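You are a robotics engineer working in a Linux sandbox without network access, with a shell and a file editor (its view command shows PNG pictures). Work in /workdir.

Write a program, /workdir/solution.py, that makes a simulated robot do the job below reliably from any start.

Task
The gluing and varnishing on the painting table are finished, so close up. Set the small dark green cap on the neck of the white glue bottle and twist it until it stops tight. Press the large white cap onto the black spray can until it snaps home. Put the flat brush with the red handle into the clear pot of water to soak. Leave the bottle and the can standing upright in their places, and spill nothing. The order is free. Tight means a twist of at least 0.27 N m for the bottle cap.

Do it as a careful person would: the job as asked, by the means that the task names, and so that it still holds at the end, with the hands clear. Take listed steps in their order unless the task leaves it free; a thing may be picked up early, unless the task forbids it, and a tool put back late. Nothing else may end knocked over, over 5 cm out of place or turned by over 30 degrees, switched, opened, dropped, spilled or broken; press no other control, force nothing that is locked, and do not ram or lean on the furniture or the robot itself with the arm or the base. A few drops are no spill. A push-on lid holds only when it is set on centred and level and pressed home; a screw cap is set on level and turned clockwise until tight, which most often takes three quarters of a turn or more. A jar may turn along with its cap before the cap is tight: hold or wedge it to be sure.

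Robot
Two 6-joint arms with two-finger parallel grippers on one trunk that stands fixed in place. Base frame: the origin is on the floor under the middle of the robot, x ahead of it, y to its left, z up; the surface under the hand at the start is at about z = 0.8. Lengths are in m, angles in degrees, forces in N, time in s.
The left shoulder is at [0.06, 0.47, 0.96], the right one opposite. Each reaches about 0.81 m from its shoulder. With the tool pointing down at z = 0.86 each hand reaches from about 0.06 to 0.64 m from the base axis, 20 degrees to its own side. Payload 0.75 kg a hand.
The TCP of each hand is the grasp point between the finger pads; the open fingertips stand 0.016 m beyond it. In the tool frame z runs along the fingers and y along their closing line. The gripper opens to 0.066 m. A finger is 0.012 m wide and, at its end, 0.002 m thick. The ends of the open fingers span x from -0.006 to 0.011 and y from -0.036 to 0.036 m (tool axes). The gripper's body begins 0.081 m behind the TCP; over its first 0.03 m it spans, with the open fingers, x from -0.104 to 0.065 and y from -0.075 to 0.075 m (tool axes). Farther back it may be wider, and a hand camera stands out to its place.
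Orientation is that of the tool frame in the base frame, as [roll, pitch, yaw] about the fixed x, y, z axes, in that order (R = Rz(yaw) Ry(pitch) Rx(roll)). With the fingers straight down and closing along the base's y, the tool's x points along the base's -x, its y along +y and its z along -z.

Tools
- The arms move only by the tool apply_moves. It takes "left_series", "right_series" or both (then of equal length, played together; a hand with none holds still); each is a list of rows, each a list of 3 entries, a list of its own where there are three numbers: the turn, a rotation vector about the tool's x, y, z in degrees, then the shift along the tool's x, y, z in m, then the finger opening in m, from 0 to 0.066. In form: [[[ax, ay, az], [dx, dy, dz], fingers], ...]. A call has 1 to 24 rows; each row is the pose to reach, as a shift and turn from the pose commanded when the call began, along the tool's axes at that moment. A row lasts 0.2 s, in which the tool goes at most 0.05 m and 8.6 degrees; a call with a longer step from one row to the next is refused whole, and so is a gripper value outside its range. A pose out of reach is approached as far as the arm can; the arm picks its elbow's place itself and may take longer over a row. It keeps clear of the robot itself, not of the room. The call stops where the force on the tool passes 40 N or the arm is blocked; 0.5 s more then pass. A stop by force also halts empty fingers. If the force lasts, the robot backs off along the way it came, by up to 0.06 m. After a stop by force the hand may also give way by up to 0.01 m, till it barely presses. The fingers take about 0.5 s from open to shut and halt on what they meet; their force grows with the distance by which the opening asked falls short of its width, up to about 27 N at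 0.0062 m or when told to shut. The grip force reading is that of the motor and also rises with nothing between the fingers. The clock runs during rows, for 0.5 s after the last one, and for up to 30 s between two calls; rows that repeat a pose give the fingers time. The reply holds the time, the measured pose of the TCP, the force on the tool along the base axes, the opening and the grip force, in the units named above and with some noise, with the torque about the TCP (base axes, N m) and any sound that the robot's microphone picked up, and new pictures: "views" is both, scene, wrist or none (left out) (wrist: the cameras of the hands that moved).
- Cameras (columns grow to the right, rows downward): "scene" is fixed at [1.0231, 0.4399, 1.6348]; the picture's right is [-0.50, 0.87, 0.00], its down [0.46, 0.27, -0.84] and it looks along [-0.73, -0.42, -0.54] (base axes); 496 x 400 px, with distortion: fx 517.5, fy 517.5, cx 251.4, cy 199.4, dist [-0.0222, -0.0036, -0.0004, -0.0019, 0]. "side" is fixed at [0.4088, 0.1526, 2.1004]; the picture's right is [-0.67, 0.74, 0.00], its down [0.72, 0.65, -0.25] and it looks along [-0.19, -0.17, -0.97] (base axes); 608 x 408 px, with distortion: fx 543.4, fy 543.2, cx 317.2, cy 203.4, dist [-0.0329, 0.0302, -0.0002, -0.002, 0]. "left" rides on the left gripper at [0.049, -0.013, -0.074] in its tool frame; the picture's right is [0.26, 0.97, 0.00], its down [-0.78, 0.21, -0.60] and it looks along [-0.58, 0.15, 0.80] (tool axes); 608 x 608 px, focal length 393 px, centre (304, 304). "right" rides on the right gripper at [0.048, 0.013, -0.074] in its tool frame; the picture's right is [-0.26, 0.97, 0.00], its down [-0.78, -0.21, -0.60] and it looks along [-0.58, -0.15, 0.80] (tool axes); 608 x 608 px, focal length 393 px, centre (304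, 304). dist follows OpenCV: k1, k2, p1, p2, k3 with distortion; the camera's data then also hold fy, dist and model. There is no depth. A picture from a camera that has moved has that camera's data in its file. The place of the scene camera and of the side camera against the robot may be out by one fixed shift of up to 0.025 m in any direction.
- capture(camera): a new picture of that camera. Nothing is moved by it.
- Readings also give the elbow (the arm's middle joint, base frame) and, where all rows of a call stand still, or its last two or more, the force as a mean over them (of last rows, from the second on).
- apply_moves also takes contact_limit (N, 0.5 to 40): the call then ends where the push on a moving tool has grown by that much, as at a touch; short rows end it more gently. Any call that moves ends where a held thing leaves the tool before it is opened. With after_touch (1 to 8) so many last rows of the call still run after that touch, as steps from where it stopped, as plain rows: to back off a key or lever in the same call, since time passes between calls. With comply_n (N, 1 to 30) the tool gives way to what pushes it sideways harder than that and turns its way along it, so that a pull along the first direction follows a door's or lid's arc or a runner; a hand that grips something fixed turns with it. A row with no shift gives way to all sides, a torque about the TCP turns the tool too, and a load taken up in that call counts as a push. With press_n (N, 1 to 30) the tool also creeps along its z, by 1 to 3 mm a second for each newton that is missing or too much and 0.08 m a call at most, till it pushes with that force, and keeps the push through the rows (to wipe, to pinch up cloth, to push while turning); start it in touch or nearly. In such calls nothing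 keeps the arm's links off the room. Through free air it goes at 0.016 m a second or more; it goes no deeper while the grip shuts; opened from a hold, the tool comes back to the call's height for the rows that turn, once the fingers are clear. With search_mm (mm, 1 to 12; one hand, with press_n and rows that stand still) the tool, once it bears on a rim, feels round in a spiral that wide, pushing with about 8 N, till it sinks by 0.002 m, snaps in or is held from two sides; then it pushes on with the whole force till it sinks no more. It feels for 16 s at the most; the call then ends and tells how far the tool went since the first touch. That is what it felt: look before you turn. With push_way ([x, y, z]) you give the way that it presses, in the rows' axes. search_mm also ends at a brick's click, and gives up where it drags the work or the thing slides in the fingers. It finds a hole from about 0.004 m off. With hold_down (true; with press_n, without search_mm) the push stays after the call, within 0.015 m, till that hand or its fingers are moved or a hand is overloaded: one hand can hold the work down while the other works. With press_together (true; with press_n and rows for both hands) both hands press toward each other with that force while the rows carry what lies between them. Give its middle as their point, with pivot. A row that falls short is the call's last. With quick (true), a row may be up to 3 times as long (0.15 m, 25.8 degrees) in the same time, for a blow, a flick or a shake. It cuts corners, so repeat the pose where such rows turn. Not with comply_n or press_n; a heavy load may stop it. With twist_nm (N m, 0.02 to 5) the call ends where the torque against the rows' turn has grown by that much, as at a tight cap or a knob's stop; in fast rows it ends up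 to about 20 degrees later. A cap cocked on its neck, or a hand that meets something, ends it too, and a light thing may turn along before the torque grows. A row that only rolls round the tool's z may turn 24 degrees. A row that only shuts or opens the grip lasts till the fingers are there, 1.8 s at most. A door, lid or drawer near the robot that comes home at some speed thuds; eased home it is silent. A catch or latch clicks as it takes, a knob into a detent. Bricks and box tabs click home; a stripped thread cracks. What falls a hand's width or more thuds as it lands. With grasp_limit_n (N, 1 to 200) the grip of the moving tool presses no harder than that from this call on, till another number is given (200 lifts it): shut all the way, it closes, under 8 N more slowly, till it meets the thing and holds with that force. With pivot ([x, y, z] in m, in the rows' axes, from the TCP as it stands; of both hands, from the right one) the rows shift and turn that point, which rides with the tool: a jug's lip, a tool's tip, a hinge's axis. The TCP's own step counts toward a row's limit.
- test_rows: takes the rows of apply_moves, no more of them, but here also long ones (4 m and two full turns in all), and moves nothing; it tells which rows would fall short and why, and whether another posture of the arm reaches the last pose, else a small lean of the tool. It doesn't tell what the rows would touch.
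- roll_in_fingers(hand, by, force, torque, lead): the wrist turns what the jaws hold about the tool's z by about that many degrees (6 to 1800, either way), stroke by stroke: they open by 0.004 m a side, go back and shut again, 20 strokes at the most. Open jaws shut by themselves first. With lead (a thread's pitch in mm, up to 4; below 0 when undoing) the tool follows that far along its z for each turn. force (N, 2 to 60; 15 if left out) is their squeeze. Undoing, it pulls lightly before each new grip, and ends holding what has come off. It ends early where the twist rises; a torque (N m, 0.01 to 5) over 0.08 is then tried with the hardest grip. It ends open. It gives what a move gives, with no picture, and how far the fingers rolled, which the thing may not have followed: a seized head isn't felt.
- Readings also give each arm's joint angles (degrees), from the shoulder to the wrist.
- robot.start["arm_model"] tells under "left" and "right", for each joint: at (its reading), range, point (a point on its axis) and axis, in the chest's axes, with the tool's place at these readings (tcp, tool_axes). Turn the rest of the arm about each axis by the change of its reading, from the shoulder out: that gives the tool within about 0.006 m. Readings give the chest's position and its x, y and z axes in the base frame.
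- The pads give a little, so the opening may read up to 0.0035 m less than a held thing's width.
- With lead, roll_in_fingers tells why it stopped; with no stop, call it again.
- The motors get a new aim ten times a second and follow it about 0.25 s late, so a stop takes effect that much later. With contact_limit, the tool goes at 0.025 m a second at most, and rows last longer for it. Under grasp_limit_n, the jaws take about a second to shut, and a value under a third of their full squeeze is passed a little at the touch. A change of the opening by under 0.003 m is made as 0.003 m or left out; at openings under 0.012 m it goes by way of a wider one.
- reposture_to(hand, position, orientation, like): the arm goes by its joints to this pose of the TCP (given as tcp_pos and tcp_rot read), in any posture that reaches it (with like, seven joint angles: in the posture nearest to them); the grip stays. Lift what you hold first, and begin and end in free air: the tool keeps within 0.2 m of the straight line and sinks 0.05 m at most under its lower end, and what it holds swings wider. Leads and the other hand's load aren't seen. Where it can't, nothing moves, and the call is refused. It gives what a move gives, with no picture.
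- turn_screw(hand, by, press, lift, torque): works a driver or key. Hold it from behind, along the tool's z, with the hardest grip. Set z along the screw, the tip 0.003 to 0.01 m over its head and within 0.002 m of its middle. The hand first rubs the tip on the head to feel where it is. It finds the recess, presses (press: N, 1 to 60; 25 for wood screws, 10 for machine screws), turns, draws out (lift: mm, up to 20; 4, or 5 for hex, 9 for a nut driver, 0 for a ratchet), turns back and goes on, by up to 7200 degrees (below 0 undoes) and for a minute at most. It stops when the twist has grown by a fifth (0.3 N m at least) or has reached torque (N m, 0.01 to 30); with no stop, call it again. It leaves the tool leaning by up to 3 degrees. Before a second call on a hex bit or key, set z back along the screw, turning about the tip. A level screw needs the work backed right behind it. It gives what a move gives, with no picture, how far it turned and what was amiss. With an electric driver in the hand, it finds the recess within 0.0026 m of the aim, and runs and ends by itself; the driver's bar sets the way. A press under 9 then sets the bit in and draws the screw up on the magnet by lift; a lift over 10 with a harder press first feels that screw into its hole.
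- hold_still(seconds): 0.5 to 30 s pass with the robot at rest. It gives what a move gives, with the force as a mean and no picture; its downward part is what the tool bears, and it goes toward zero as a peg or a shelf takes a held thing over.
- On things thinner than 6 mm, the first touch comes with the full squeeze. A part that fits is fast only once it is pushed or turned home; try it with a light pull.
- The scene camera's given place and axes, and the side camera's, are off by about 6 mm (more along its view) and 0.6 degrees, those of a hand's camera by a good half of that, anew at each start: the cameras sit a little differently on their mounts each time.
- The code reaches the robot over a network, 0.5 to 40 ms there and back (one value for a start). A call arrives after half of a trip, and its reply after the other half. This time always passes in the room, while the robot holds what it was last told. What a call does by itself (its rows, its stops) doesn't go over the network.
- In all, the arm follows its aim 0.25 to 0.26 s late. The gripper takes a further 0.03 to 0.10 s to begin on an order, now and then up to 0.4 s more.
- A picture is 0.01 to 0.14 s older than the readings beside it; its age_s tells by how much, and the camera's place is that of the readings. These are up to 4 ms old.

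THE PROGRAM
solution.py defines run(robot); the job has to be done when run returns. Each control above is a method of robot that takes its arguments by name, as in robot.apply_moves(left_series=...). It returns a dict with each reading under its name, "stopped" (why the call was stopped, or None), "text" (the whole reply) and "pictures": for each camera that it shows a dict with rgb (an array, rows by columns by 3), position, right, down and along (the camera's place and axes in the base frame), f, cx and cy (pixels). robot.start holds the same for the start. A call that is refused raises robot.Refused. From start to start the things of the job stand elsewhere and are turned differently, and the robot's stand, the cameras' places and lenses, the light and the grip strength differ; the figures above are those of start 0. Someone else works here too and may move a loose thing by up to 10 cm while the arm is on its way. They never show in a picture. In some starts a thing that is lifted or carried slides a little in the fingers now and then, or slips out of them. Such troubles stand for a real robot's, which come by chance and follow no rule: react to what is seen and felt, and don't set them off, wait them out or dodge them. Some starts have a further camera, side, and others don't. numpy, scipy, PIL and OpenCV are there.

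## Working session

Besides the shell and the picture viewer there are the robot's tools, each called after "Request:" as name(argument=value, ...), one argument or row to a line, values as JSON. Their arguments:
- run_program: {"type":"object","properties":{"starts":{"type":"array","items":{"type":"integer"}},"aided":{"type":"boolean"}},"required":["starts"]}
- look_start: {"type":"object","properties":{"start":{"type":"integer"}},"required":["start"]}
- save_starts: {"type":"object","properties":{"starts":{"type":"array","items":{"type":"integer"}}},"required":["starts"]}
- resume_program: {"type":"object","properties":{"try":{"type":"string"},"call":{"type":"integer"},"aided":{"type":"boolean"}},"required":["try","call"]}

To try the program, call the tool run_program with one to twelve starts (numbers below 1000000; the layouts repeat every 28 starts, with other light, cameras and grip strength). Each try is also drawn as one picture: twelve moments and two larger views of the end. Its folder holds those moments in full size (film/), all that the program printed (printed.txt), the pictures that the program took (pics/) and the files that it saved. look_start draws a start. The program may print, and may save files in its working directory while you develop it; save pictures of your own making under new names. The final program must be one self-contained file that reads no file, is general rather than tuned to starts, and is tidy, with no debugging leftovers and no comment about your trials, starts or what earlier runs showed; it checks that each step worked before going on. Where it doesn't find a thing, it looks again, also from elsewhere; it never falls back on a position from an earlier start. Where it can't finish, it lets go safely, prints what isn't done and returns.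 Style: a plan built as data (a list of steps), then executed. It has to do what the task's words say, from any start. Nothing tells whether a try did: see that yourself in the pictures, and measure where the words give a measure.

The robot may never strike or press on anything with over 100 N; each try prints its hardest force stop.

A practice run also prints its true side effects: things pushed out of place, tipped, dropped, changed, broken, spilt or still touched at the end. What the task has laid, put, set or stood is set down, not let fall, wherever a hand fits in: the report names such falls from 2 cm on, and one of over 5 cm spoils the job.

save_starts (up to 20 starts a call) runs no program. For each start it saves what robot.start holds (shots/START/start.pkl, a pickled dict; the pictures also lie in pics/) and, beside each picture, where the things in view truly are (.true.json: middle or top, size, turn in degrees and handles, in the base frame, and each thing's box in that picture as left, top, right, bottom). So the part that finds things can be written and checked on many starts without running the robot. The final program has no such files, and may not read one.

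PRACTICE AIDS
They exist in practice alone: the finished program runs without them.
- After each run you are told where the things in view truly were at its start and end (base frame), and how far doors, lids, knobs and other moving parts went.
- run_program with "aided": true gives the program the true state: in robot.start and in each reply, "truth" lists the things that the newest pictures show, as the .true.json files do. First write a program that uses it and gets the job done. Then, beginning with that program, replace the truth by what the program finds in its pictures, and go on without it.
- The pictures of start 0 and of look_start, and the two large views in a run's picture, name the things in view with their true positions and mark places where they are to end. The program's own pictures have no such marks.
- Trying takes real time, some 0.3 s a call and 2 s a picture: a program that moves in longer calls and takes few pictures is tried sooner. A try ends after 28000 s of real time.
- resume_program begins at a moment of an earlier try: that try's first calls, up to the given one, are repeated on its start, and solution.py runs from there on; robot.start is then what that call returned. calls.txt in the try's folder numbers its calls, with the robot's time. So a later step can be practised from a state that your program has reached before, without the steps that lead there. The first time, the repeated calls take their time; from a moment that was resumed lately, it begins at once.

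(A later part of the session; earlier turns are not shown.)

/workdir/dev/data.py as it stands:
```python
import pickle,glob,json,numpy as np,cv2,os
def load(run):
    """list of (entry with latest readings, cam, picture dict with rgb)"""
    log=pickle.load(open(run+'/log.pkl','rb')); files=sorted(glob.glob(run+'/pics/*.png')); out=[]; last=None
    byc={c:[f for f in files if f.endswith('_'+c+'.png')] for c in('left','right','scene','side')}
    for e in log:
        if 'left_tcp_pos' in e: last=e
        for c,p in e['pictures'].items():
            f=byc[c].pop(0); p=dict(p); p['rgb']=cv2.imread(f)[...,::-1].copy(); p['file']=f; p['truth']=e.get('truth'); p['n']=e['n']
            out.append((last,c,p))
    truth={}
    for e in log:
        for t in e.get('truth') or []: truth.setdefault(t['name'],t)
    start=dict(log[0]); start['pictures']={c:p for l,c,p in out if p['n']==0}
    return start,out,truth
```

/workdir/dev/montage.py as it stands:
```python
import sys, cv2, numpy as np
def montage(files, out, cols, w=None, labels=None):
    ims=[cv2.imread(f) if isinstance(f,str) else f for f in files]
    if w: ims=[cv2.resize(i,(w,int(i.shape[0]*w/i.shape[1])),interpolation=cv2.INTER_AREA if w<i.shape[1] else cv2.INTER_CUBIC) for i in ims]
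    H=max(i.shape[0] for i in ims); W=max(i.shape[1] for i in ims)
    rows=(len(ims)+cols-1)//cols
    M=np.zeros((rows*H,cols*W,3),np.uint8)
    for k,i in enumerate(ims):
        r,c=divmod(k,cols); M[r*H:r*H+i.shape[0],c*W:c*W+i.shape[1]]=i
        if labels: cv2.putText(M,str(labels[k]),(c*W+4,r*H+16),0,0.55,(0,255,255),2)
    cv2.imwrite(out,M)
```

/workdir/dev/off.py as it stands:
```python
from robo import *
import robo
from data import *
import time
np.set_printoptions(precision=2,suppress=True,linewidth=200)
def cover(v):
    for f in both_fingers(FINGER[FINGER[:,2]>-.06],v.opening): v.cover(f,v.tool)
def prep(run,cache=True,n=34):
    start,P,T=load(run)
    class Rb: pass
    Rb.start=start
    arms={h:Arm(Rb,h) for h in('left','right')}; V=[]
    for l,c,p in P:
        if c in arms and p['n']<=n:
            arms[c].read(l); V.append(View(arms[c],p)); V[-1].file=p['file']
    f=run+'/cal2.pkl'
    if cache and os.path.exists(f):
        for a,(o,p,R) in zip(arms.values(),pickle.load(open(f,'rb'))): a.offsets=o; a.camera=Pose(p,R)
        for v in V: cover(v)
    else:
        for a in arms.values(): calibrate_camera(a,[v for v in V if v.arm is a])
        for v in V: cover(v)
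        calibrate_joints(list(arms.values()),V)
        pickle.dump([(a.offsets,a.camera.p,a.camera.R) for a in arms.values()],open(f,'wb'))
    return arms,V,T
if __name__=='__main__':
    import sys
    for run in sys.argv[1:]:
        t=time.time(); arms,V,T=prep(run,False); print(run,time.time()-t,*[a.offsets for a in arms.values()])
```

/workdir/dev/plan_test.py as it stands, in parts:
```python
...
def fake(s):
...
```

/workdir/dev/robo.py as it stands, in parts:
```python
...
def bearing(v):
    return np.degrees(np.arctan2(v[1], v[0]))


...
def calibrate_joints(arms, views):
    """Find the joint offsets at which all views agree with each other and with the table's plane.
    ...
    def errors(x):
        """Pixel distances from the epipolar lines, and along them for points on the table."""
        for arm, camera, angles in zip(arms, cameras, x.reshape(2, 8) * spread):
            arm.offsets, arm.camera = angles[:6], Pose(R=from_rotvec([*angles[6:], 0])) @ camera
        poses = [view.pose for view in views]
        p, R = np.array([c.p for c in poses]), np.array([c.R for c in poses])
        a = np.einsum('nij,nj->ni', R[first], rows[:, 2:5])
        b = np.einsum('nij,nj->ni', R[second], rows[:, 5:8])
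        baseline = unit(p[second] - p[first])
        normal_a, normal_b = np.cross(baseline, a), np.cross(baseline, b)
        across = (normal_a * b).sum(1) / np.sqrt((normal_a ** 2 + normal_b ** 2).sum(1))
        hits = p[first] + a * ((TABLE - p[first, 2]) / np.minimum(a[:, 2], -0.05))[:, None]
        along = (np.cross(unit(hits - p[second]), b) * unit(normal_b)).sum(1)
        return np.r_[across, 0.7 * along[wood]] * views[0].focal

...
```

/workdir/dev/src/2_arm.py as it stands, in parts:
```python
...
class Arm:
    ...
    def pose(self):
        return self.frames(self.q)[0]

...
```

```bash
cd /workdir/dev; cat src/6_scene.py
```

```text
# ---------------------------------------------------------------- the scene

SURVEY = np.array([[72, 14, 50, -26, 114, -10], [52, -8, 90, -30, 102, -42],
                   [60, -28, 104, -28, 95, -62], [2, -30, 100, 25, 98, -85],
                   [10, 13, 58, 31, 108, -125], [28, 15, 55, 31, 112, 100],
                   [30, -20, 92, 0, 106, 45]], float)
PARKED = SURVEY[-1]
WORK_AREA = block((0.25, 0.55, -0.3, 0.3, 0), (0.25, 0.55, -0.3, 0.3, 0), 0.02)
SEEN, SURELY_SEEN = 0.4, 0.55  # shares of an outline that have to lie on edges


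class Thing:
    def __init__(self, name):
        self.name, self.shape = name, SHAPES[name]
        self.pose = None


class Scene:
    """Where the things and the arms are, and how to look for them and get to them."""

    def __init__(self, robot):
        self.robot = robot
        self.arms = self.left, self.right = Arm(robot, 'left'), Arm(robot, 'right')
        self.things = {name: Thing(name) for name in SHAPES}

    def pose_of(self, thing):
        for arm in self.arms:
            if arm.held is thing:
                return arm.pose @ arm.hold
        return thing.pose

    def cloud(self, thing):
        pose = self.pose_of(thing)
        return pose(thing.shape.points) if pose else WORK_AREA + UP * (TABLE + thing.shape.height)

    def others(self, *things):
        return [other for other in self.things.values() if other not in things]

    def partner(self, arm):
        return self.left if arm is self.right else self.right

    def nearest_arm(self, thing):
        return min(self.arms, key=lambda arm: np.linalg.norm(thing.pose.p - arm.shoulder))

    def obstacles(self, arm, *spared, opening=None):
        clouds = [self.cloud(thing) for thing in self.others(arm.held, *spared)]
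        return Obstacles(arm, clouds, self.partner(arm), opening)

    def travel(self, arm, posture):
        stopped = arm.follow(self.obstacles(arm).route(posture))
        if stopped:
            raise Trouble(f'the {arm.name} arm was stopped: {stopped}')

    # Looking

    def snap(self, arm):
        view = View(arm, self.robot.capture(camera=arm.name)['pictures'][arm.name])
        view.cover_fingers()
        return view

    def unhidden(self, view, thing):
        """A copy of the view without the things that stand between the camera and this one."""
        def distance(other):
            return np.linalg.norm((self.pose_of(other).p - view.pose.p)[:2])

        view = copy(view)
        view.free = view.free.copy()
        for other in self.others(thing):
            pose = self.pose_of(other)
            if pose and not other.shape.clear and (other is view.arm.held or (
                    thing.pose and other.shape.height > 0.1 and distance(other) < distance(thing))):
                view.cover(other.shape.points, pose)
        return view

    def locate(self, thing, views):
        """Find a thing that stands on the table; tell whether it was seen."""
        spread = np.array([0.005, 0.005, 0.002, 0, 0, 3 * (len(thing.shape.yaws) > 1)])
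        views = [self.unhidden(view, thing) for view in views]
        guesses = candidates(thing.shape, views) + [thing.pose] * bool(thing.pose)
        pose, support = best_fit(fit_shape(thing.shape, guess, spread, views) for guess in guesses)
        stayed = thing.pose and np.linalg.norm(pose.p - thing.pose.p) < 0.008
        if support < (SEEN if stayed or len(views) > 2 else SURELY_SEEN):
            return False
        thing.pose = pose
        return True

    def look_around(self, arm):
        views = []
        for posture in SURVEY:
            self.travel(arm, posture)
            views.append(self.snap(arm))
        return views

    def survey(self):
        """Look at the table from all sides, calibrate the arms and find every thing."""
        views = [View(arm, self.robot.start['pictures'][arm.name]) for arm in self.arms]
        self.travel(self.right, PARKED)
        for arm in self.arms:
            views += self.look_around(arm)
            calibrate_camera(arm, [view for view in views if view.arm is arm])
        for view in views:
            view.cover_fingers()
        calibrate_joints(self.arms, views)
        missing = [name for name, thing in self.things.items() if not self.locate(thing, views)]
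        if missing:
            raise Trouble('did not find the ' + ', the '.join(missing))

    def search(self, arm, thing):
        """Look for a thing all over the table, and bring the other loose things up to date."""
        views = self.look_around(arm)
        for other in self.others(thing, self.left.held, self.right.held):
            self.locate(other, views)
        if not self.locate(thing, views):
            raise Trouble(f'did not find the {thing.name}')

    def vantage(self, arm, thing, move):
        """A posture close to a move's start from which the hand's camera sees the top of a thing."""
        mask = View(arm, self.robot.start['pictures'][arm.name])
        mask.cover_fingers()
        if arm.held:
            mask.cover(arm.load, mask.tool)
        goal = move.poses[0]
        top = thing.pose(np.vstack([points for points, _ in thing.shape.marks
                                    if points[0, 2] > thing.shape.height - 0.045]))
        options = []
        for angle in (0, 45, -45, 90, -90):
            R = turn('z', angle) @ goal.R
            pixels = mask.project((top - goal.p - VANTAGE_SHIFTS[:, None]) @ R, mask.tool)
            for shift, share in zip(VANTAGE_SHIFTS, mask.look_up(mask.free, pixels).mean(1)):
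                cost = 0.15 * (1 - share) + 0.2 * np.linalg.norm(shift) + 2e-4 * abs(angle)
                options.append((cost, [Pose(goal.p + shift, R), goal]))
        return self.obstacles(arm, thing).choose(options, move.posture).posture

    def approach(self, arm, thing, plan):
        """Go close to a thing and make sure of its place.

        plan() gives the move to be made at the thing. Its poses are returned for the place where
        the thing was last seen.
        """
        for _ in range(5):
            move, before = plan(), thing.pose
            self.travel(arm, self.vantage(arm, thing, move))
            if not self.locate(thing, [self.snap(arm)]):
                self.search(arm, thing)
            elif not has_moved(before, thing.pose):
                return [thing.pose @ before.inverse() @ pose for pose in move.poses]
        raise Trouble(f'could not make sure where the {thing.name} is')

    # Handling

    def grip(self, arm, thing, plan, opening, width):
        """Close the jaws on a thing. plan() gives the poses that lead up to the grasp."""
        arm.jaws(opening)
        *lead, short, grasp = self.approach(arm, thing, plan)
        for pose in (*lead, short):
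            arm.reach(pose, 0.5)
        before = thing.pose
        if not self.locate(thing, [self.snap(arm)]) or has_moved(before, thing.pose):
            raise Trouble(f'the {thing.name} is no longer there')
        short, grasp = (thing.pose @ before.inverse() @ pose for pose in (short, grasp))
        arm.reach(short, 0.3, 0.0007)
        arm.reach(grasp, 0.25)
        arm.jaws(0.0)
        if not width - 0.006 < arm.width < width + 0.004:
            raise Trouble(f'the jaws missed the {thing.name}')
        arm.held, arm.hold = thing, arm.pose.inverse() @ thing.pose

    def lift(self, arm, height):
        arm.reach(arm.pose.shifted(height * UP), 0.4)
        self.check_hold(arm)

    def let_go(self, arm, opening, *way_out):
        """Open the jaws and withdraw by these shifts, one after the other."""
        if arm.held:
            arm.held.pose = arm.pose @ arm.hold
        arm.held, pose = None, arm.pose
        arm.jaws(opening)
        for shift in way_out:
            pose = pose.shifted(shift)
            arm.slide(pose, 0.4)

    def check_hold(self, arm):
        """See how the held thing sits in the jaws now."""
        view = self.snap(arm)
        spread = np.array([0.004, 0.001, 0.004, 1, 6, 1])
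        pose, support = best_fit(
            fit_shape(arm.held.shape, view.tool.nudged(guess * spread), spread, [view], arm.hold)
            for guess in SLIPS)
        if support < SEEN:
            raise Trouble(f'the {arm.held.name} does not sit properly in the jaws')
        arm.hold = view.tool.inverse() @ pose


VANTAGE_SHIFTS = np.array([(x, y, z) for x in np.linspace(-0.15, 0.15, 13)
                           for y in np.linspace(-0.15, 0.15, 13) for z in (0.03, 0.06, 0.1, 0.14)])
SLIPS = [np.zeros(6)] + [1.5 * sign * np.eye(6)[k] for k in (0, 2, 4) for sign in (1, -1)]


def has_moved(before, after):
    step = before.offset_to(after)
    return np.linalg.norm(step[:3]) > 0.008 or np.linalg.norm(step[3:]) > 5
```

```bash
cd /workdir/dev; cat src/7_job.py; cat dbg.py; cat harness.py; cat plan_test.py
```

```text
# ---------------------------------------------------------------- the job

SMALL_OPENING = 0.048  # for the bottle's neck, its cap and the brush
CAN_RIM, NECK_TOP, CAP_SEAT = 0.189, 0.157, 0.148  # heights; a cap's lower edge rests at its seat
WRIST_BENT_BACK = [0, 0, 0, 0, -40, 0]
WOUND_UP = 150  # the wrist's roll at the start of a screwing stroke
SPOT_SHIFTS = sorted((np.array([x, y, 0]) * 0.025 for x in range(-10, 7) for y in range(-10, 9)),
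                     key=np.linalg.norm)


def from_above(arm, point, tilts=(0,)):
    """Ways for a hand to come down on a point: their costs and tool axes."""
    outward = bearing(point - arm.shoulder)
    return [(2e-4 * tilt + 4e-5 * abs(angle), pointing(outward + angle, tilt))
            for tilt in tilts for angle in range(-150, 151, 10)]


def placing(arm, R, point):
    """The tool pose, with axes close to R, at which the held thing stands level on a point."""
    R = swing(R @ arm.hold.axis, UP) @ R
    return Pose(point - R @ arm.hold.p, R)


def backward(pose):
    """The level direction of the hand's camera side."""
    return unit(np.cross(pose.R[:, 1], -UP))


class Job(Scene):
    def __init__(self, robot):
        super().__init__(robot)
        self.can, self.can_cap, self.bottle, self.bottle_cap, self.pot, self.brush = (
            self.things[name] for name in ('can', 'can cap', 'bottle', 'bottle cap', 'pot', 'brush'))
        self.bottle_home = None

    def park(self):
        for arm in self.arms:
            if np.abs(arm.q - PARKED).max() > 10:
                self.travel(arm, PARKED)

    def join(self, vessel, cap):
        """From now on the cap is part of the vessel."""
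        vessel.shape = CAPPED[vessel.name]
        self.things.pop(cap.name)

    # The spray can

    def take_can_cap(self):
        """The cap is nearly as wide as the jaws, so they sweep onto it from the side."""
        arm, cap = self.nearest_arm(self.can_cap), self.can_cap
        over_can = self.can.pose.p + UP * 0.33
        for tilt in range(0, 61, 10):
            posture = arm.solve(Pose(over_can, pointing(bearing(over_can - arm.shoulder), tilt)))
            if posture is not None and arm.at_ease(posture):
                break

        def plan():
            point, options = cap.pose.p + UP * 0.042, []
            for cost, R in from_above(arm, point, [tilt, tilt + 15, tilt + 30]):
                grasp = Pose(point, R) @ Pose(-PAD_MIDDLE)
                beside = grasp.shifted(0.03 * backward(grasp))
                options.append((cost, [beside.shifted(0.04 * UP), beside, grasp]))
            return self.obstacles(arm, cap, opening=FULLY_OPEN).choose(options)

        self.grip(arm, cap, plan, FULLY_OPEN, 0.066)
        self.lift(arm, 0.025)

    def press_can_cap(self):
        arm, can = self.nearest_arm(self.can_cap), self.can

        def poses(R):
            return [placing(arm, R, can.pose.p + UP * height)
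                    for height in (can.shape.height + 0.01, CAN_RIM + 0.008)]

        def plan():
            tilt = angle_between(-arm.hold.axis, UP) * np.sign(-arm.hold.axis[0])
            options = [(cost, poses(R @ turn('y', -tilt))) for cost, R in from_above(arm, can.pose.p)]
            return self.obstacles(arm, can).choose(options)

        R = self.approach(arm, can, plan)[0].R
        self.check_hold(arm)
        above, close = poses(R)
        arm.reach(above, 0.6)
        arm.reach(close, 0.3, 0.0007)
        for force in (8, 14, 20, 26):
            arm.press(force, 10)
            if 'snap' in arm.report:
                break
        else:
            raise Trouble('the can cap did not snap home')
        arm.press(1)
        self.let_go(arm, FULLY_OPEN, 0.02 * backward(arm.pose), 0.04 * UP)
        self.join(can, self.can_cap)

    # The glue bottle

    def plan_bottle_grasp(self, arm, way):
        """A grasp on the bottle's top with which it can be carried by these shifts."""
        point, options = self.bottle.pose.p + UP * (self.bottle.shape.height - 0.007), []
        for cost, R in from_above(arm, point, (0, 12, 24, 36, 48)):
            grasp = Pose(point, R) @ Pose(-PAD_END)
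            options.append((cost, [grasp.shifted(shift) for shift in (0.025 * UP, 0, *way)]))
        move = self.obstacles(arm, self.bottle, opening=SMALL_OPENING).choose(options)
        return Move(move.poses[:2], move.posture, move.room)

    def bottle_way(self, arm, spot):
        """Shifts that take the bottle to a spot, just above the table."""
        obstacles, shift = self.obstacles(arm, self.bottle), (spot - self.bottle.pose.p) * [1, 1, 0]
        cloud = self.cloud(self.bottle)[::5]
        for height, bend in ((0.012, 0), (0.012, 0.05), (0.012, -0.05), (0.04, 0),
                             (0.012, 0.1), (0.012, -0.1)):
            middle = shift / 2 + bend * unit(np.cross(UP, shift))
            way = [height * UP, height * UP + middle, height * UP + shift, shift]
            if obstacles.gaps(cloud + polyline(way, 0.01)[0][:, None]).min() > 0.012:
                return way
        raise Trouble('there is no clear way for the bottle')

    def carry_bottle(self, arm, spot):
        bottle = self.bottle
        width = 2 * bottle.shape.radius_at(bottle.shape.height - 0.007)
        self.grip(arm, bottle, lambda: self.plan_bottle_grasp(arm, self.bottle_way(arm, spot)),
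                  SMALL_OPENING, width)
        start = arm.pose
        for shift in self.bottle_way(arm, spot):
            arm.reach(start.shifted(shift), 0.4)
        arm.press(1)
        self.let_go(arm, SMALL_OPENING, 0.04 * UP)
        bottle.pose = Pose([*bottle.pose.p[:2], TABLE])
        if not self.locate(bottle, [self.snap(arm)]):
            raise Trouble('the bottle does not stand where it was set down')

    def plan_cap_grasp(self, arm):
        point = self.bottle_cap.pose.p + UP * 0.02
        options = [(cost, [Pose(point + 0.02 * UP, R), Pose(point, R)])
                   for cost, R in from_above(arm, point)]
        return self.obstacles(arm, self.bottle_cap, opening=SMALL_OPENING).choose(options)

    def plan_side_grasp(self, arm):
        point, options = self.bottle.pose.p + UP * 0.072, []
        for tilt in (80, 74):
            for angle in range(-40, 41, 10):
                grasp = Pose(point, pointing(bearing(point - arm.shoulder) + angle, tilt))
                grasp = grasp @ Pose(-PAD_MIDDLE + [0, 0, 0.004])
                options.append((2e-4 * (abs(angle) + abs(tilt - 80)),
                                [grasp @ Pose([0, 0, -0.06]), grasp]))
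        return self.obstacles(arm, self.bottle, opening=FULLY_OPEN).choose(options, WRIST_BENT_BACK)

    def plan_screwing(self, arm):
        """Come down over the neck with the wrist wound up, and roll through a whole stroke."""
        point = self.bottle.pose.p + UP * (CAP_SEAT + 0.02)
        R = pointing(bearing(point - arm.shoulder), 0, -arm.side * WOUND_UP)
        poses = [Pose(point + 0.04 * UP, R)] + [Pose(point, R @ turn('z', roll))
                                                for roll in np.linspace(0, 2 * WOUND_UP, 4)]
        return self.obstacles(arm, self.bottle, opening=SMALL_OPENING).choose([(0, poses)])

    def suits(self, arm, shift, room):
        """Whether the bottle can be shifted so, and both hands then have this much room at it."""
        bottle, here = self.bottle, self.bottle.pose
        try:
            bottle.pose = here.shifted(shift)
            if (self.plan_side_grasp(self.partner(arm)).room < room
                    or self.plan_screwing(arm).room < room or self.plan_cap_grasp(arm).room < room):
                return False
            bottle.pose = here
            return not shift.any() or bool(
                self.plan_bottle_grasp(arm, self.bottle_way(arm, here.p + shift)))
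        except Trouble:
            return False
        finally:
            bottle.pose = here

    def bring_bottle(self):
        """Unless both hands can work on the bottle where it stands, move it to where they can."""
        arm, here = self.nearest_arm(self.bottle_cap), self.bottle.pose.p
        for room, farthest in ((0.013, 0), (0.018, 0.13), (0.014, 0.3), (LEAST_ROOM, 0.3)):
            for shift in SPOT_SHIFTS:
                if np.linalg.norm(shift) <= farthest and self.suits(arm, shift, room):
                    if shift.any():
                        self.bottle_home = here if self.bottle_home is None else self.bottle_home
                        self.carry_bottle(arm, here + shift)
                    return
        raise Trouble('there is no spot where both hands can work on the bottle')

    def take_bottle_cap(self):
        arm = self.nearest_arm(self.bottle_cap)
        self.grip(arm, self.bottle_cap, lambda: self.plan_cap_grasp(arm), SMALL_OPENING, 0.03)
        self.lift(arm, 0.025)

    def hold_bottle(self):
        arm = self.partner(self.nearest_arm(self.bottle_cap))
        self.grip(arm, self.bottle, lambda: self.plan_side_grasp(arm), FULLY_OPEN, 0.054)


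"""dev hooks: logs estimates against the truth, checkpoints"""
import robo,pickle,os,time,traceback,numpy as np,cv2
from robo import *
from harness import Proxy
NM={'bottle':'glue bottle','bottle cap':'bottle cap','can':'spray can','can cap':'spray can cap','pot':'brush pot','brush':'small brush'}
def tr(r,name):
    t=r.truth.get(NM[name]); return t and (t['centre'],t.get('yaw'),t.get('tilt'))
def hook(r):
    last={}
    bf=robo.best_fit
    def best_fit(fits):
        o=bf(fits); last['fit']=o; return o
    robo.best_fit=best_fit
    loc=Scene.locate
    def locate(s,thing,views,*a,**k):
        b=thing.pose; ok=loc(s,thing,views,*a,**k); p,sup=last['fit']; t=tr(r,thing.name)
        r.say('locate',thing.name,len(views),ok,'sup',round(sup,2),'p',p.p,'moved',None if b is None else np.round((p.p-b.p)*1e3,1),'err',t and np.round((p.p[:2]-t[0][:2])*1e3,1))
        if len(views)==1: overlay(r,views[0],thing.shape,p,'loc_'+thing.name)
        return ok
    Scene.locate=locate
    ch=Scene.check_hold
    def check_hold(s,arm,*a,**k):
        b=arm.hold; n=arm.held.name
        try: return ch(s,arm,*a,**k)
        finally:
            p,sup=last['fit']; h=last['view'].tool.inverse()@p
            r.say('hold',n,'sup',round(sup,2),'p',np.round(h.p*1e3,1),'axis',np.round(np.degrees(h.axis[:2]),1),'change',np.round((h.p-b.p)*1e3,1),'w',arm.width,'truth',tr(r,n))
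            overlay(r,last['view'],SHAPES[n],p,'hold_'+n)
    Scene.check_hold=check_hold
    sn=Scene.snap
    def snap(s,arm):
        last['view']=sn(s,arm); return last['view']
    Scene.snap=snap
    re=Arm.reach
    def reach(s,goal,*a,**k):
        n=r.n; o=re(s,goal,*a,**k); e=goal.offset_to(s.pose)
        r.say('reach',s.name,goal.p,'calls',r.n-n,'err',np.round(e[:3]*1e3,1),np.round(e[3:],1),'q',np.round(s.q)); return o
    Arm.reach=reach
    jw=Arm.jaws
    def jaws(s,o,**k):
        jw(s,o,**k); r.say('jaws',s.name,o,'->',s.width,'at',s.pose.p)
    Arm.jaws=jaws
def overlay(r,v,sh,pose,tag):
    im=v.rgb[...,::-1].copy(); im[v.free==0]=im[v.free==0]//2+np.uint8([60,0,0])
    uv=v.project(sh.outline((pose.inverse()@v.pose).p)[0],pose)
    for u in uv.clip(-1e4,1e4): cv2.circle(im,tuple(int(k) for k in np.rint(u*8)),9,(0,0,255),-1,cv2.LINE_AA,3)
    os.makedirs('ov',exist_ok=True); cv2.imwrite('ov/%03d_%s.jpg'%(r.n,tag.replace(' ','_')),im)
def save(r,S):
    a=[x.robot for x in S.arms]; S.robot=None
    for x in S.arms: x.robot=None
    pickle.dump((S,r.n,r.start,r.truth),open('ck_%03d.pkl'%r.n,'wb')); S.robot=r
    for x in S.arms: x.robot=r
    r.say('checkpoint',r.n)
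def restore(r,f):
    S,r.n,r.start,r.truth=pickle.load(open(f,'rb')); S.robot=r
    for x in S.arms: x.robot=r
    return S
def state(r,a,*names):
    r.say('   ',a.name,'p',a.pose.p,'F',a.force,'M',a.moment,'w',a.width,'q6',round(a.q[5],1),*[tr(r,n) for n in names])
def guard(r,f):
    try: f()
    except Exception: r.say(traceback.format_exc())
    r.save()
import pickle,time,numpy as np
class Proxy:
    """logs every call; dev only"""
    def __init__(s,robot):
        s._r=robot; s.start=robot.start; s.Refused=robot.Refused; s.log=[]; s.n=0; s.out=open('dev.txt','w'); s.truth={}; s.last=robot.start
        s.keep('start',{},robot.start)
    def say(s,*a):
        print('%3d'%s.n,*[np.round(x,4).tolist() if isinstance(x,np.ndarray) else round(float(x),4) if isinstance(x,float) else x for x in a],file=s.out,flush=True)
    def keep(s,name,kw,r):
        e={k:v for k,v in r.items() if k not in('pictures',)}
        e['pictures']={c:{k:v for k,v in p.items() if k!='rgb'} for c,p in r.get('pictures',{}).items()}
        e['call']=name; e['n']=s.n; e['kw']=kw; s.log.append(e)
        for t in r.get('truth') or []: s.truth[t['name']]=t
    def save(s): pickle.dump(s.log,open('log.pkl','wb'))
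    def __getattr__(s,name):
        f=getattr(s._r,name)
        def call(**kw):
            try: r=f(**kw)
            except s.Refused as e: s.say('REFUSED',name,str(e)); raise
            s.n+=1; s.keep(name,kw,r)
            if 'left_tcp_pos' in r: s.last=r
            keys=('time_s','tcp_pos','tcp_rot','wrist_force','mean force','moment','gripper_width','grasp_force','joint angles','elbow','chest','joints allow','taken')
            x=[l for l in r['text'].split('\n') if not any(k in l.split(':')[0] for k in keys)]
            if x and name!='capture': s.say('   >>',name,x)
            return r
        return call
from dbg import *
import json,sys
np.set_printoptions(precision=3,suppress=True,linewidth=200)
def fake(s):
    class Rb: start=pickle.load(open(f'../shots/{s}/start.pkl','rb'))
    J=Job(Rb); T={}
    import glob
    for f in glob.glob(f'../shots/{s}/pics/*.true.json'):
        j=json.load(open(f)); j=j if isinstance(j,list) else j['things']
        for t in j: T[t['name']]=t
    if s==14: T.update({t['name']:t for f in glob.glob(f'../shots/{s}/pics/*.true.json') for t in (lambda j:j if isinstance(j,list) else j['things'])(json.load(open(f)))})
    if any(v not in T for v in NM.values()): return None
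    for n,t in J.things.items(): t.pose=Pose([*T[NM[n]]['centre'][:2],TABLE],turn('z',T[NM[n]]['yaw']*(n=='brush')))
    for a in J.arms: a.reading=PARKED.copy()
    return J
if __name__=='__main__':
  for s in range(28):
    J=fake(s) or (s+28<40 and fake(s+28))
    if not J: print(s,'incomplete truth'); continue
    J.join(J.can,J.can_cap); t=time.time(); p=J.bottle.pose.p
    def carry(arm,spot): J.bottle.pose=Pose(spot)
    J.carry_bottle=carry
    try:
        J.bring_bottle(); m=J.plan_side_grasp(J.right)
        print(s,'%.1fs'%(time.time()-t),p[:2],(J.bottle.pose.p-p)[:2],'side',np.round(m.posture),'%.3f cap %.3f screw %.3f'%(m.room,J.plan_cap_grasp(J.left).room,J.plan_screwing(J.left).room),np.round(J.plan_screwing(J.left).posture),flush=True)
    except Trouble as e: print(s,p,e)
```

```bash
cd /workdir; cat dev/mos.py; cat solution.py; ls runs; ls runs/018_start1; cat shots/1/pics/000_side.true.json | head -c 3000; ls shots/1/pics; ls view
```

```text
from off import *
from montage import montage
ims=[]
for run in sorted(glob.glob('../runs/01[235]_*')):
    arms,V,T=prep(run)
    xs=np.arange(.08,.36,.001); ys=np.arange(.45,-.45,-.001)
    G=np.stack(np.broadcast_arrays(xs[None],ys[:,None],.8),-1); st=[]
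    for v in V:
        uv=v.project(G).astype(np.float32); im=cv2.remap(v.rgb[...,::-1],uv,None,cv2.INTER_LINEAR).astype(np.float32); im[v.look_up(v.free,uv)==0]=np.nan; st.append(im)
    im=np.nan_to_num(np.nanmedian(st,0)); im=np.uint8(255*(im/255)**.6)
    for k in range(10,36,5): cv2.line(im,((k-8)*10,0),((k-8)*10,20),(0,255,255)); cv2.putText(im,str(k),((k-8)*10-8,32),0,.4,(0,255,255))
    ims.append(im)
montage(ims,'../view/a.png',6)
import sys,time; sys.path.insert(0,'/workdir/dev')
from dbg import *
def run(robot):
    r=Proxy(robot); hook(r)
    def go():
        S=restore(r,'/workdir/runs/018_start1/ck_034.pkl'); R=S.right
        for t in S.things.values(): t.shape=SHAPES[t.name]
        cap,can=S.things['can cap'],S.things['can']
        def plan():
            p=cap.pose.p+UP*(.054-.012); b=bearing(p-R.shoulder); O=S.obstacles(R,cap); o=[]
            for d in range(-150,151,15):
                g=Pose(p,pointing(b+d))@Pose(-PAD_MIDDLE+[0,.002,0]); s=g@Pose([.028,0,0]); o.append((abs(d)*5e-5,[s.shifted(UP*.035),s,g]))
            return O.choose(o)
        S.grip(R,cap,plan,.066,.065); state(r,R,'can cap')
        R.slide(R.pose.shifted(UP*.03),.5); S.check_hold(R)
        def plan2():
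            p=can.pose.p+UP*(.229+.01); b=bearing(p-R.shoulder); O=S.obstacles(R,can); o=[]
            for d in range(-150,151,15):
                M=pointing(b+d); M=swing(M@R.hold.axis,UP)@M; g=Pose(p-M@R.hold.p,M)
                o.append((abs(d)*5e-5,[g,g.shifted(-UP*.04)]))
            return O.choose(o)
        a,b=S.approach(R,can,plan2); S.check_hold(R)
        R.reach(a,.6); R.reach(b,.3,.0007); S.snap(R); state(r,R,'can cap','can'); R.jaws(0); S.b=b; save(r,S)
        for f in (5,10,15,20,25,30):
            R.play([R.command]*10,press_n=f); state(r,R,'can cap','can')
            if 'click' in R.report or 'snap' in R.report: break
        for k in range(6):
            R.play([R.command+R.solve(R.pose.shifted(UP*.003),R.q)-R.q]*3); state(r,R,'can cap','can')
    guard(r,go)
003_start0
004_start1
004_start30
005_start1
006_start1
007_start1
007_start30
008_start1
009_start1
010_start1
011_start1
012_start0
012_start1
013_start2
013_start3
014_start3
014_start4
015_start4
015_start5
016_start4
017_start4
018_start1
019_start1
020_start1
021_start1
calls.txt
ck_034.pkl
dev.txt
film
film.png
log.pkl
ov
pics
printed.txt
solution.py
{"time_s": 0.0, "things": [{"name": "glue bottle", "centre": [0.396, 0.223, 0.878], "size": [0.054, 0.054, 0.157], "yaw": 85.0, "tilt": 0, "foot_top_z": [0.8, 0.957], "box": [419, 179, 456, 218]}, {"name": "spray can", "centre": [0.415, -0.164, 0.905], "size": [0.064, 0.064, 0.21], "yaw": -87.0, "tilt": 0, "foot_top_z": [0.8, 1.01], "box": [305, 323, 343, 363]}, {"name": "small brush", "centre": [0.321, -0.005, 0.805], "size": [0.192, 0.025, 0.01], "yaw": 90.0, "tilt": 0, "foot_top_z": [0.8, 0.81], "box": [321, 222, 374, 277]}, {"name": "brush pot", "centre": [0.404, 0.009, 0.86], "size": [0.094, 0.092, 0.12], "yaw": -3.0, "tilt": 0, "foot_top_z":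 [0.8, 0.92], "box": [352, 248, 402, 298]}, {"name": "spray nozzle", "centre": [0.415, -0.164, 1.022], "moves": "slides", "axis": [0.0, 0.0, -1.0], "now": -0.0, "shut_open": [0.0, 0.003], "box": [320, 338, 329, 347]}, {"name": "bottle cap", "centre": [0.29, 0.18, 0.809], "size": [0.03, 0.03, 0.018], "yaw": -90.0, "tilt": 0, "foot_top_z": [0.8, 0.818], "box": [378, 182, 391, 196]}, {"name": "spray can cap", "centre": [0.31, -0.26, 0.827], "size": [0.067, 0.066, 0.054], "yaw": -90.0, "tilt": 0, "foot_top_z": [0.8, 0.854], "box": [236, 323, 271, 356]}]}000_left.json
000_left.png
000_left.true.json
000_right.json
000_right.png
000_right.true.json
000_scene.json
000_scene.png
000_scene.true.json
000_side.json
000_side.png
000_side.true.json
a.png
m_left.png
m_right.png
m_scene.png
```

View /workdir/start0/pics/000_scene.png

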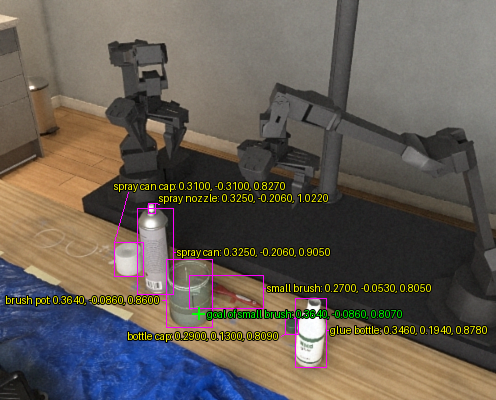

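View /workdir/start0/pics/000_side.png

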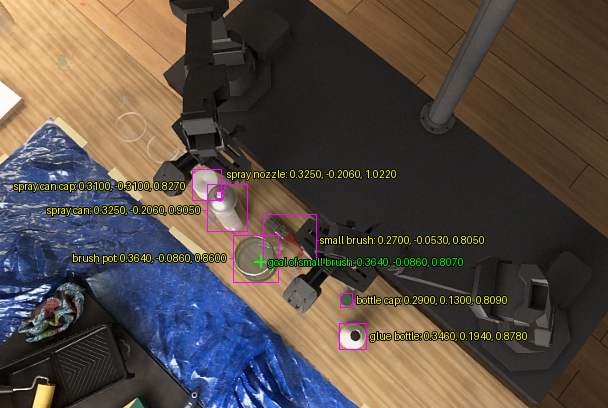

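```bash
cd /workdir/dev; cat off.py; cat > edge.py <<'E'
from off import *
import robo,inspect
src=inspect.getsource(robo.calibrate_joints).replace("        return np.r_[across, 0.7 * along[wood]] * views[0].focal","        STASH[:]=[hits,across*views[0].focal,along*views[0].focal,wood]\n        return np.r_[across, 0.7 * along[wood]] * views[0].focal")
robo.STASH=[]; exec(src,robo.__dict__)
for run in sorted(glob.glob('../runs/01[235]_*')):
    arms,V,T=prep(run)
    robo.calibrate_joints(arms,V)
    h,a,l,w=robo.STASH
    ok=w&(np.hypot(a,l)<1.5)
    x=np.sort(h[ok,0]); print(run,ok.sum(),np.round(x[[0,1,2,4,8,16,32]],3),'cap x',T['bottle cap']['centre'][0])
E
export OMP_NUM_THREADS=1; timeout 500 python edge.py
```

```text
from robo import *
import robo
from data import *
import time
np.set_printoptions(precision=2,suppress=True,linewidth=200)
def cover(v):
    for f in both_fingers(FINGER[FINGER[:,2]>-.06],v.opening): v.cover(f,v.tool)
def prep(run,cache=True,n=34):
    start,P,T=load(run)
    class Rb: pass
    Rb.start=start
    arms={h:Arm(Rb,h) for h in('left','right')}; V=[]
    for l,c,p in P:
        if c in arms and p['n']<=n:
            arms[c].read(l); V.append(View(arms[c],p)); V[-1].file=p['file']
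    f=run+'/cal2.pkl'
    if cache and os.path.exists(f):
        for a,(o,p,R) in zip(arms.values(),pickle.load(open(f,'rb'))): a.offsets=o; a.camera=Pose(p,R)
        for v in V: cover(v)
    else:
        for a in arms.values(): calibrate_camera(a,[v for v in V if v.arm is a])
        for v in V: cover(v)
        calibrate_joints(list(arms.values()),V)
        pickle.dump([(a.offsets,a.camera.p,a.camera.R) for a in arms.values()],open(f,'wb'))
    return arms,V,T
if __name__=='__main__':
    import sys
    for run in sys.argv[1:]:
        t=time.time(); arms,V,T=prep(run,False); print(run,time.time()-t,*[a.offsets for a in arms.values()])Traceback (most recent call last):
  File "/workdir/dev/edge.py", line 7, in <module>
    robo.calibrate_joints(arms,V)
    ~~~~~~~~~~~~~~~~~~~~~^^^^^^^^
  File "<string>", line 20, in calibrate_joints
AttributeError: 'str' object has no attribute 'camera'
```

```bash
cd /workdir/dev; cat > lay.py <<'E'
from plan_test import *
for s in range(28):
    J=fake(s) or (s+28<40 and fake(s+28))
    if not J: print(s,'none'); continue
    e=J.bottle_cap.pose.p[0]-.1
    f=lambda t:'(%.3f %+.3f)'%(t.pose.p[0]-e,t.pose.p[1])
    b=J.bottle.pose.p
    print('%2d e %.2f'%(s,e),'bot',f(J.bottle),'dL %.2f dR %.2f'%tuple(np.linalg.norm((b-a.shoulder)[:2]) for a in J.arms),'cap',f(J.bottle_cap),'pot',f(J.pot),'can',f(J.can),'dR %.2f'%np.linalg.norm((J.can.pose.p-J.right.shoulder)[:2]),'wc',f(J.can_cap),'br',f(J.brush),'%4d'%bearing(J.brush.pose.R[:,0]))
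E
timeout 300 python lay.py
```

```text
 0 e 0.19 bot (0.156 +0.194) dL 0.40 dR 0.72 cap (0.100 +0.130) pot (0.174 -0.086) can (0.135 -0.206) dR 0.37 wc (0.120 -0.310) br (0.080 -0.053)  -90
 1 e 0.19 bot (0.206 +0.223) dL 0.42 dR 0.77 cap (0.100 +0.180) pot (0.214 +0.009) can (0.225 -0.164) dR 0.47 wc (0.120 -0.260) br (0.131 -0.005)   90
 2 e 0.24 bot (0.187 +0.229) dL 0.44 dR 0.79 cap (0.100 +0.180) pot (0.195 +0.003) can (0.224 -0.196) dR 0.49 wc (0.120 -0.260) br (0.070 +0.044)   71
 3 e 0.24 bot (0.164 +0.104) dL 0.50 dR 0.67 cap (0.100 +0.130) pot (0.179 -0.064) can (0.220 -0.204) dR 0.48 wc (0.120 -0.310) br (0.074 -0.140)   99
 4 e 0.24 bot (0.160 +0.054) dL 0.54 dR 0.62 cap (0.100 +0.130) pot (0.212 -0.129) can (0.228 -0.268) dR 0.46 wc (0.120 -0.310) br (0.052 -0.032)  -67
 5 e 0.24 bot (0.184 +0.248) dL 0.43 dR 0.80 cap (0.100 +0.180) pot (0.173 -0.035) can (0.061 -0.168) dR 0.39 wc (0.120 -0.260) br (0.116 +0.060)  179
 6 e 0.19 bot (0.217 +0.226) dL 0.42 dR 0.78 cap (0.100 +0.180) pot (0.180 -0.042) can (0.211 -0.171) dR 0.45 wc (0.120 -0.260) br (0.056 -0.034)  -74
 7 e 0.24 bot (0.177 +0.104) dL 0.51 dR 0.68 cap (0.100 +0.130) pot (0.186 -0.129) can (0.220 -0.264) dR 0.45 wc (0.120 -0.310) br (0.129 -0.005)   10
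 8 e 0.24 bot (0.151 +0.112) dL 0.49 dR 0.67 cap (0.100 +0.180) pot (0.206 -0.002) can (0.223 -0.127) dR 0.53 wc (0.120 -0.260) br (0.081 -0.095) -110
 9 e 0.29 bot (0.219 +0.113) dL 0.57 dR 0.74 cap (0.100 +0.180) pot (0.183 -0.041) can (0.226 -0.231) dR 0.51 wc (0.120 -0.260) br (0.043 -0.093)  -84
10 e 0.24 bot (0.219 +0.201) dL 0.48 dR 0.78 cap (0.100 +0.230) pot (0.144 +0.086) can (0.211 -0.190) dR 0.48 wc (0.120 -0.210) br (0.036 -0.118)   81
11 e 0.19 bot (0.165 +0.193) dL 0.40 dR 0.73 cap (0.100 +0.180) pot (0.202 +0.005) can (0.223 -0.203) dR 0.44 wc (0.120 -0.260) br (0.088 -0.104)   73
12 e 0.24 bot (0.164 +0.094) dL 0.51 dR 0.66 cap (0.100 +0.130) pot (0.206 -0.036) can (0.089 -0.202) dR 0.38 wc (0.120 -0.310) br (0.057 -0.027)   63
13 e 0.29 bot (0.183 +0.139) dL 0.53 dR 0.74 cap (0.100 +0.130) pot (0.190 -0.024) can (0.227 -0.267) dR 0.50 wc (0.120 -0.310) br (0.087 -0.033)   96
14 none
15 e 0.19 bot (0.224 +0.191) dL 0.45 dR 0.75 cap (0.100 +0.180) pot (0.172 -0.040) can (0.204 -0.207) dR 0.43 wc (0.120 -0.260) br (0.053 -0.078)  -87
16 e 0.24 bot (0.168 +0.155) dL 0.47 dR 0.72 cap (0.100 +0.230) pot (0.203 -0.001) can (0.066 -0.098) dR 0.45 wc (0.120 -0.210) br (0.052 +0.112)   94
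17 e 0.19 bot (0.204 +0.174) dL 0.45 dR 0.73 cap (0.100 +0.130) pot (0.195 -0.001) can (0.191 -0.137) dR 0.46 wc (0.120 -0.310) br (0.059 -0.150)  -69
18 e 0.29 bot (0.187 +0.208) dL 0.49 dR 0.80 cap (0.100 +0.130) pot (0.169 -0.080) can (0.218 -0.228) dR 0.51 wc (0.120 -0.310) br (0.057 -0.024)   94
19 e 0.29 bot (0.194 +0.021) dL 0.62 dR 0.65 cap (0.100 +0.130) pot (0.182 -0.097) can (0.097 -0.221) dR 0.41 wc (0.120 -0.310) br (0.023 -0.068)  -99
20 e 0.24 bot (0.217 +0.194) dL 0.48 dR 0.77 cap (0.100 +0.180) pot (0.214 -0.002) can (0.219 -0.193) dR 0.49 wc (0.120 -0.260) br (0.071 -0.117)   53
21 e 0.24 bot (0.180 +0.261) dL 0.42 dR 0.81 cap (0.100 +0.230) pot (0.194 +0.117) can (0.154 -0.049) dR 0.54 wc (0.120 -0.210) br (0.027 +0.023) -102
22 e 0.19 bot (0.205 +0.199) dL 0.43 dR 0.75 cap (0.100 +0.180) pot (0.174 +0.014) can (0.092 -0.170) dR 0.37 wc (0.120 -0.260) br (0.054 +0.031)  101
23 e 0.24 bot (0.190 +0.081) dL 0.54 dR 0.66 cap (0.100 +0.180) pot (0.201 -0.108) can (0.226 -0.232) dR 0.47 wc (0.120 -0.260) br (0.046 -0.073)  118
24 e 0.24 bot (0.230 +0.273) dL 0.45 dR 0.85 cap (0.100 +0.280) pot (0.134 +0.012) can (0.209 -0.132) dR 0.52 wc (0.120 -0.160) br (0.036 +0.167)   95
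25 e 0.24 bot (0.179 +0.208) dL 0.44 dR 0.77 cap (0.100 +0.180) pot (0.214 +0.002) can (0.141 -0.153) dR 0.45 wc (0.120 -0.260) br (0.074 +0.046)  -53
26 e 0.24 bot (0.120 +0.246) dL 0.37 dR 0.78 cap (0.100 +0.180) pot (0.165 -0.004) can (0.148 -0.163) dR 0.45 wc (0.120 -0.260) br (0.021 +0.135)  -82
27 e 0.19 bot (0.219 +0.252) dL 0.41 dR 0.80 cap (0.100 +0.180) pot (0.190 -0.029) can (0.225 -0.230) dR 0.43 wc (0.120 -0.260) br (0.071 -0.044)  101
```

```bash
cd /workdir/dev; sed -i 's/robo.calibrate_joints(arms,V)/robo.calibrate_joints(list(arms.values()),V)/' edge.py; export OMP_NUM_THREADS=1; timeout 500 python edge.py; timeout 200 python mos.py
```

```text
../runs/012_start0 302 [0.21 0.21 0.21 0.23 0.25 0.26 0.27] cap x 0.29
../runs/012_start1 1326 [0.2  0.2  0.2  0.21 0.21 0.22 0.22] cap x 0.29
../runs/013_start2 1484 [0.25 0.25 0.25 0.26 0.26 0.27 0.27] cap x 0.34
../runs/013_start3 1079 [0.26 0.26 0.26 0.26 0.27 0.27 0.28] cap x 0.34
../runs/015_start4 1630 [0.24 0.24 0.24 0.24 0.25 0.25 0.25] cap x 0.34
../runs/015_start5 1090 [0.25 0.25 0.25 0.26 0.26 0.27 0.28] cap x 0.34
```

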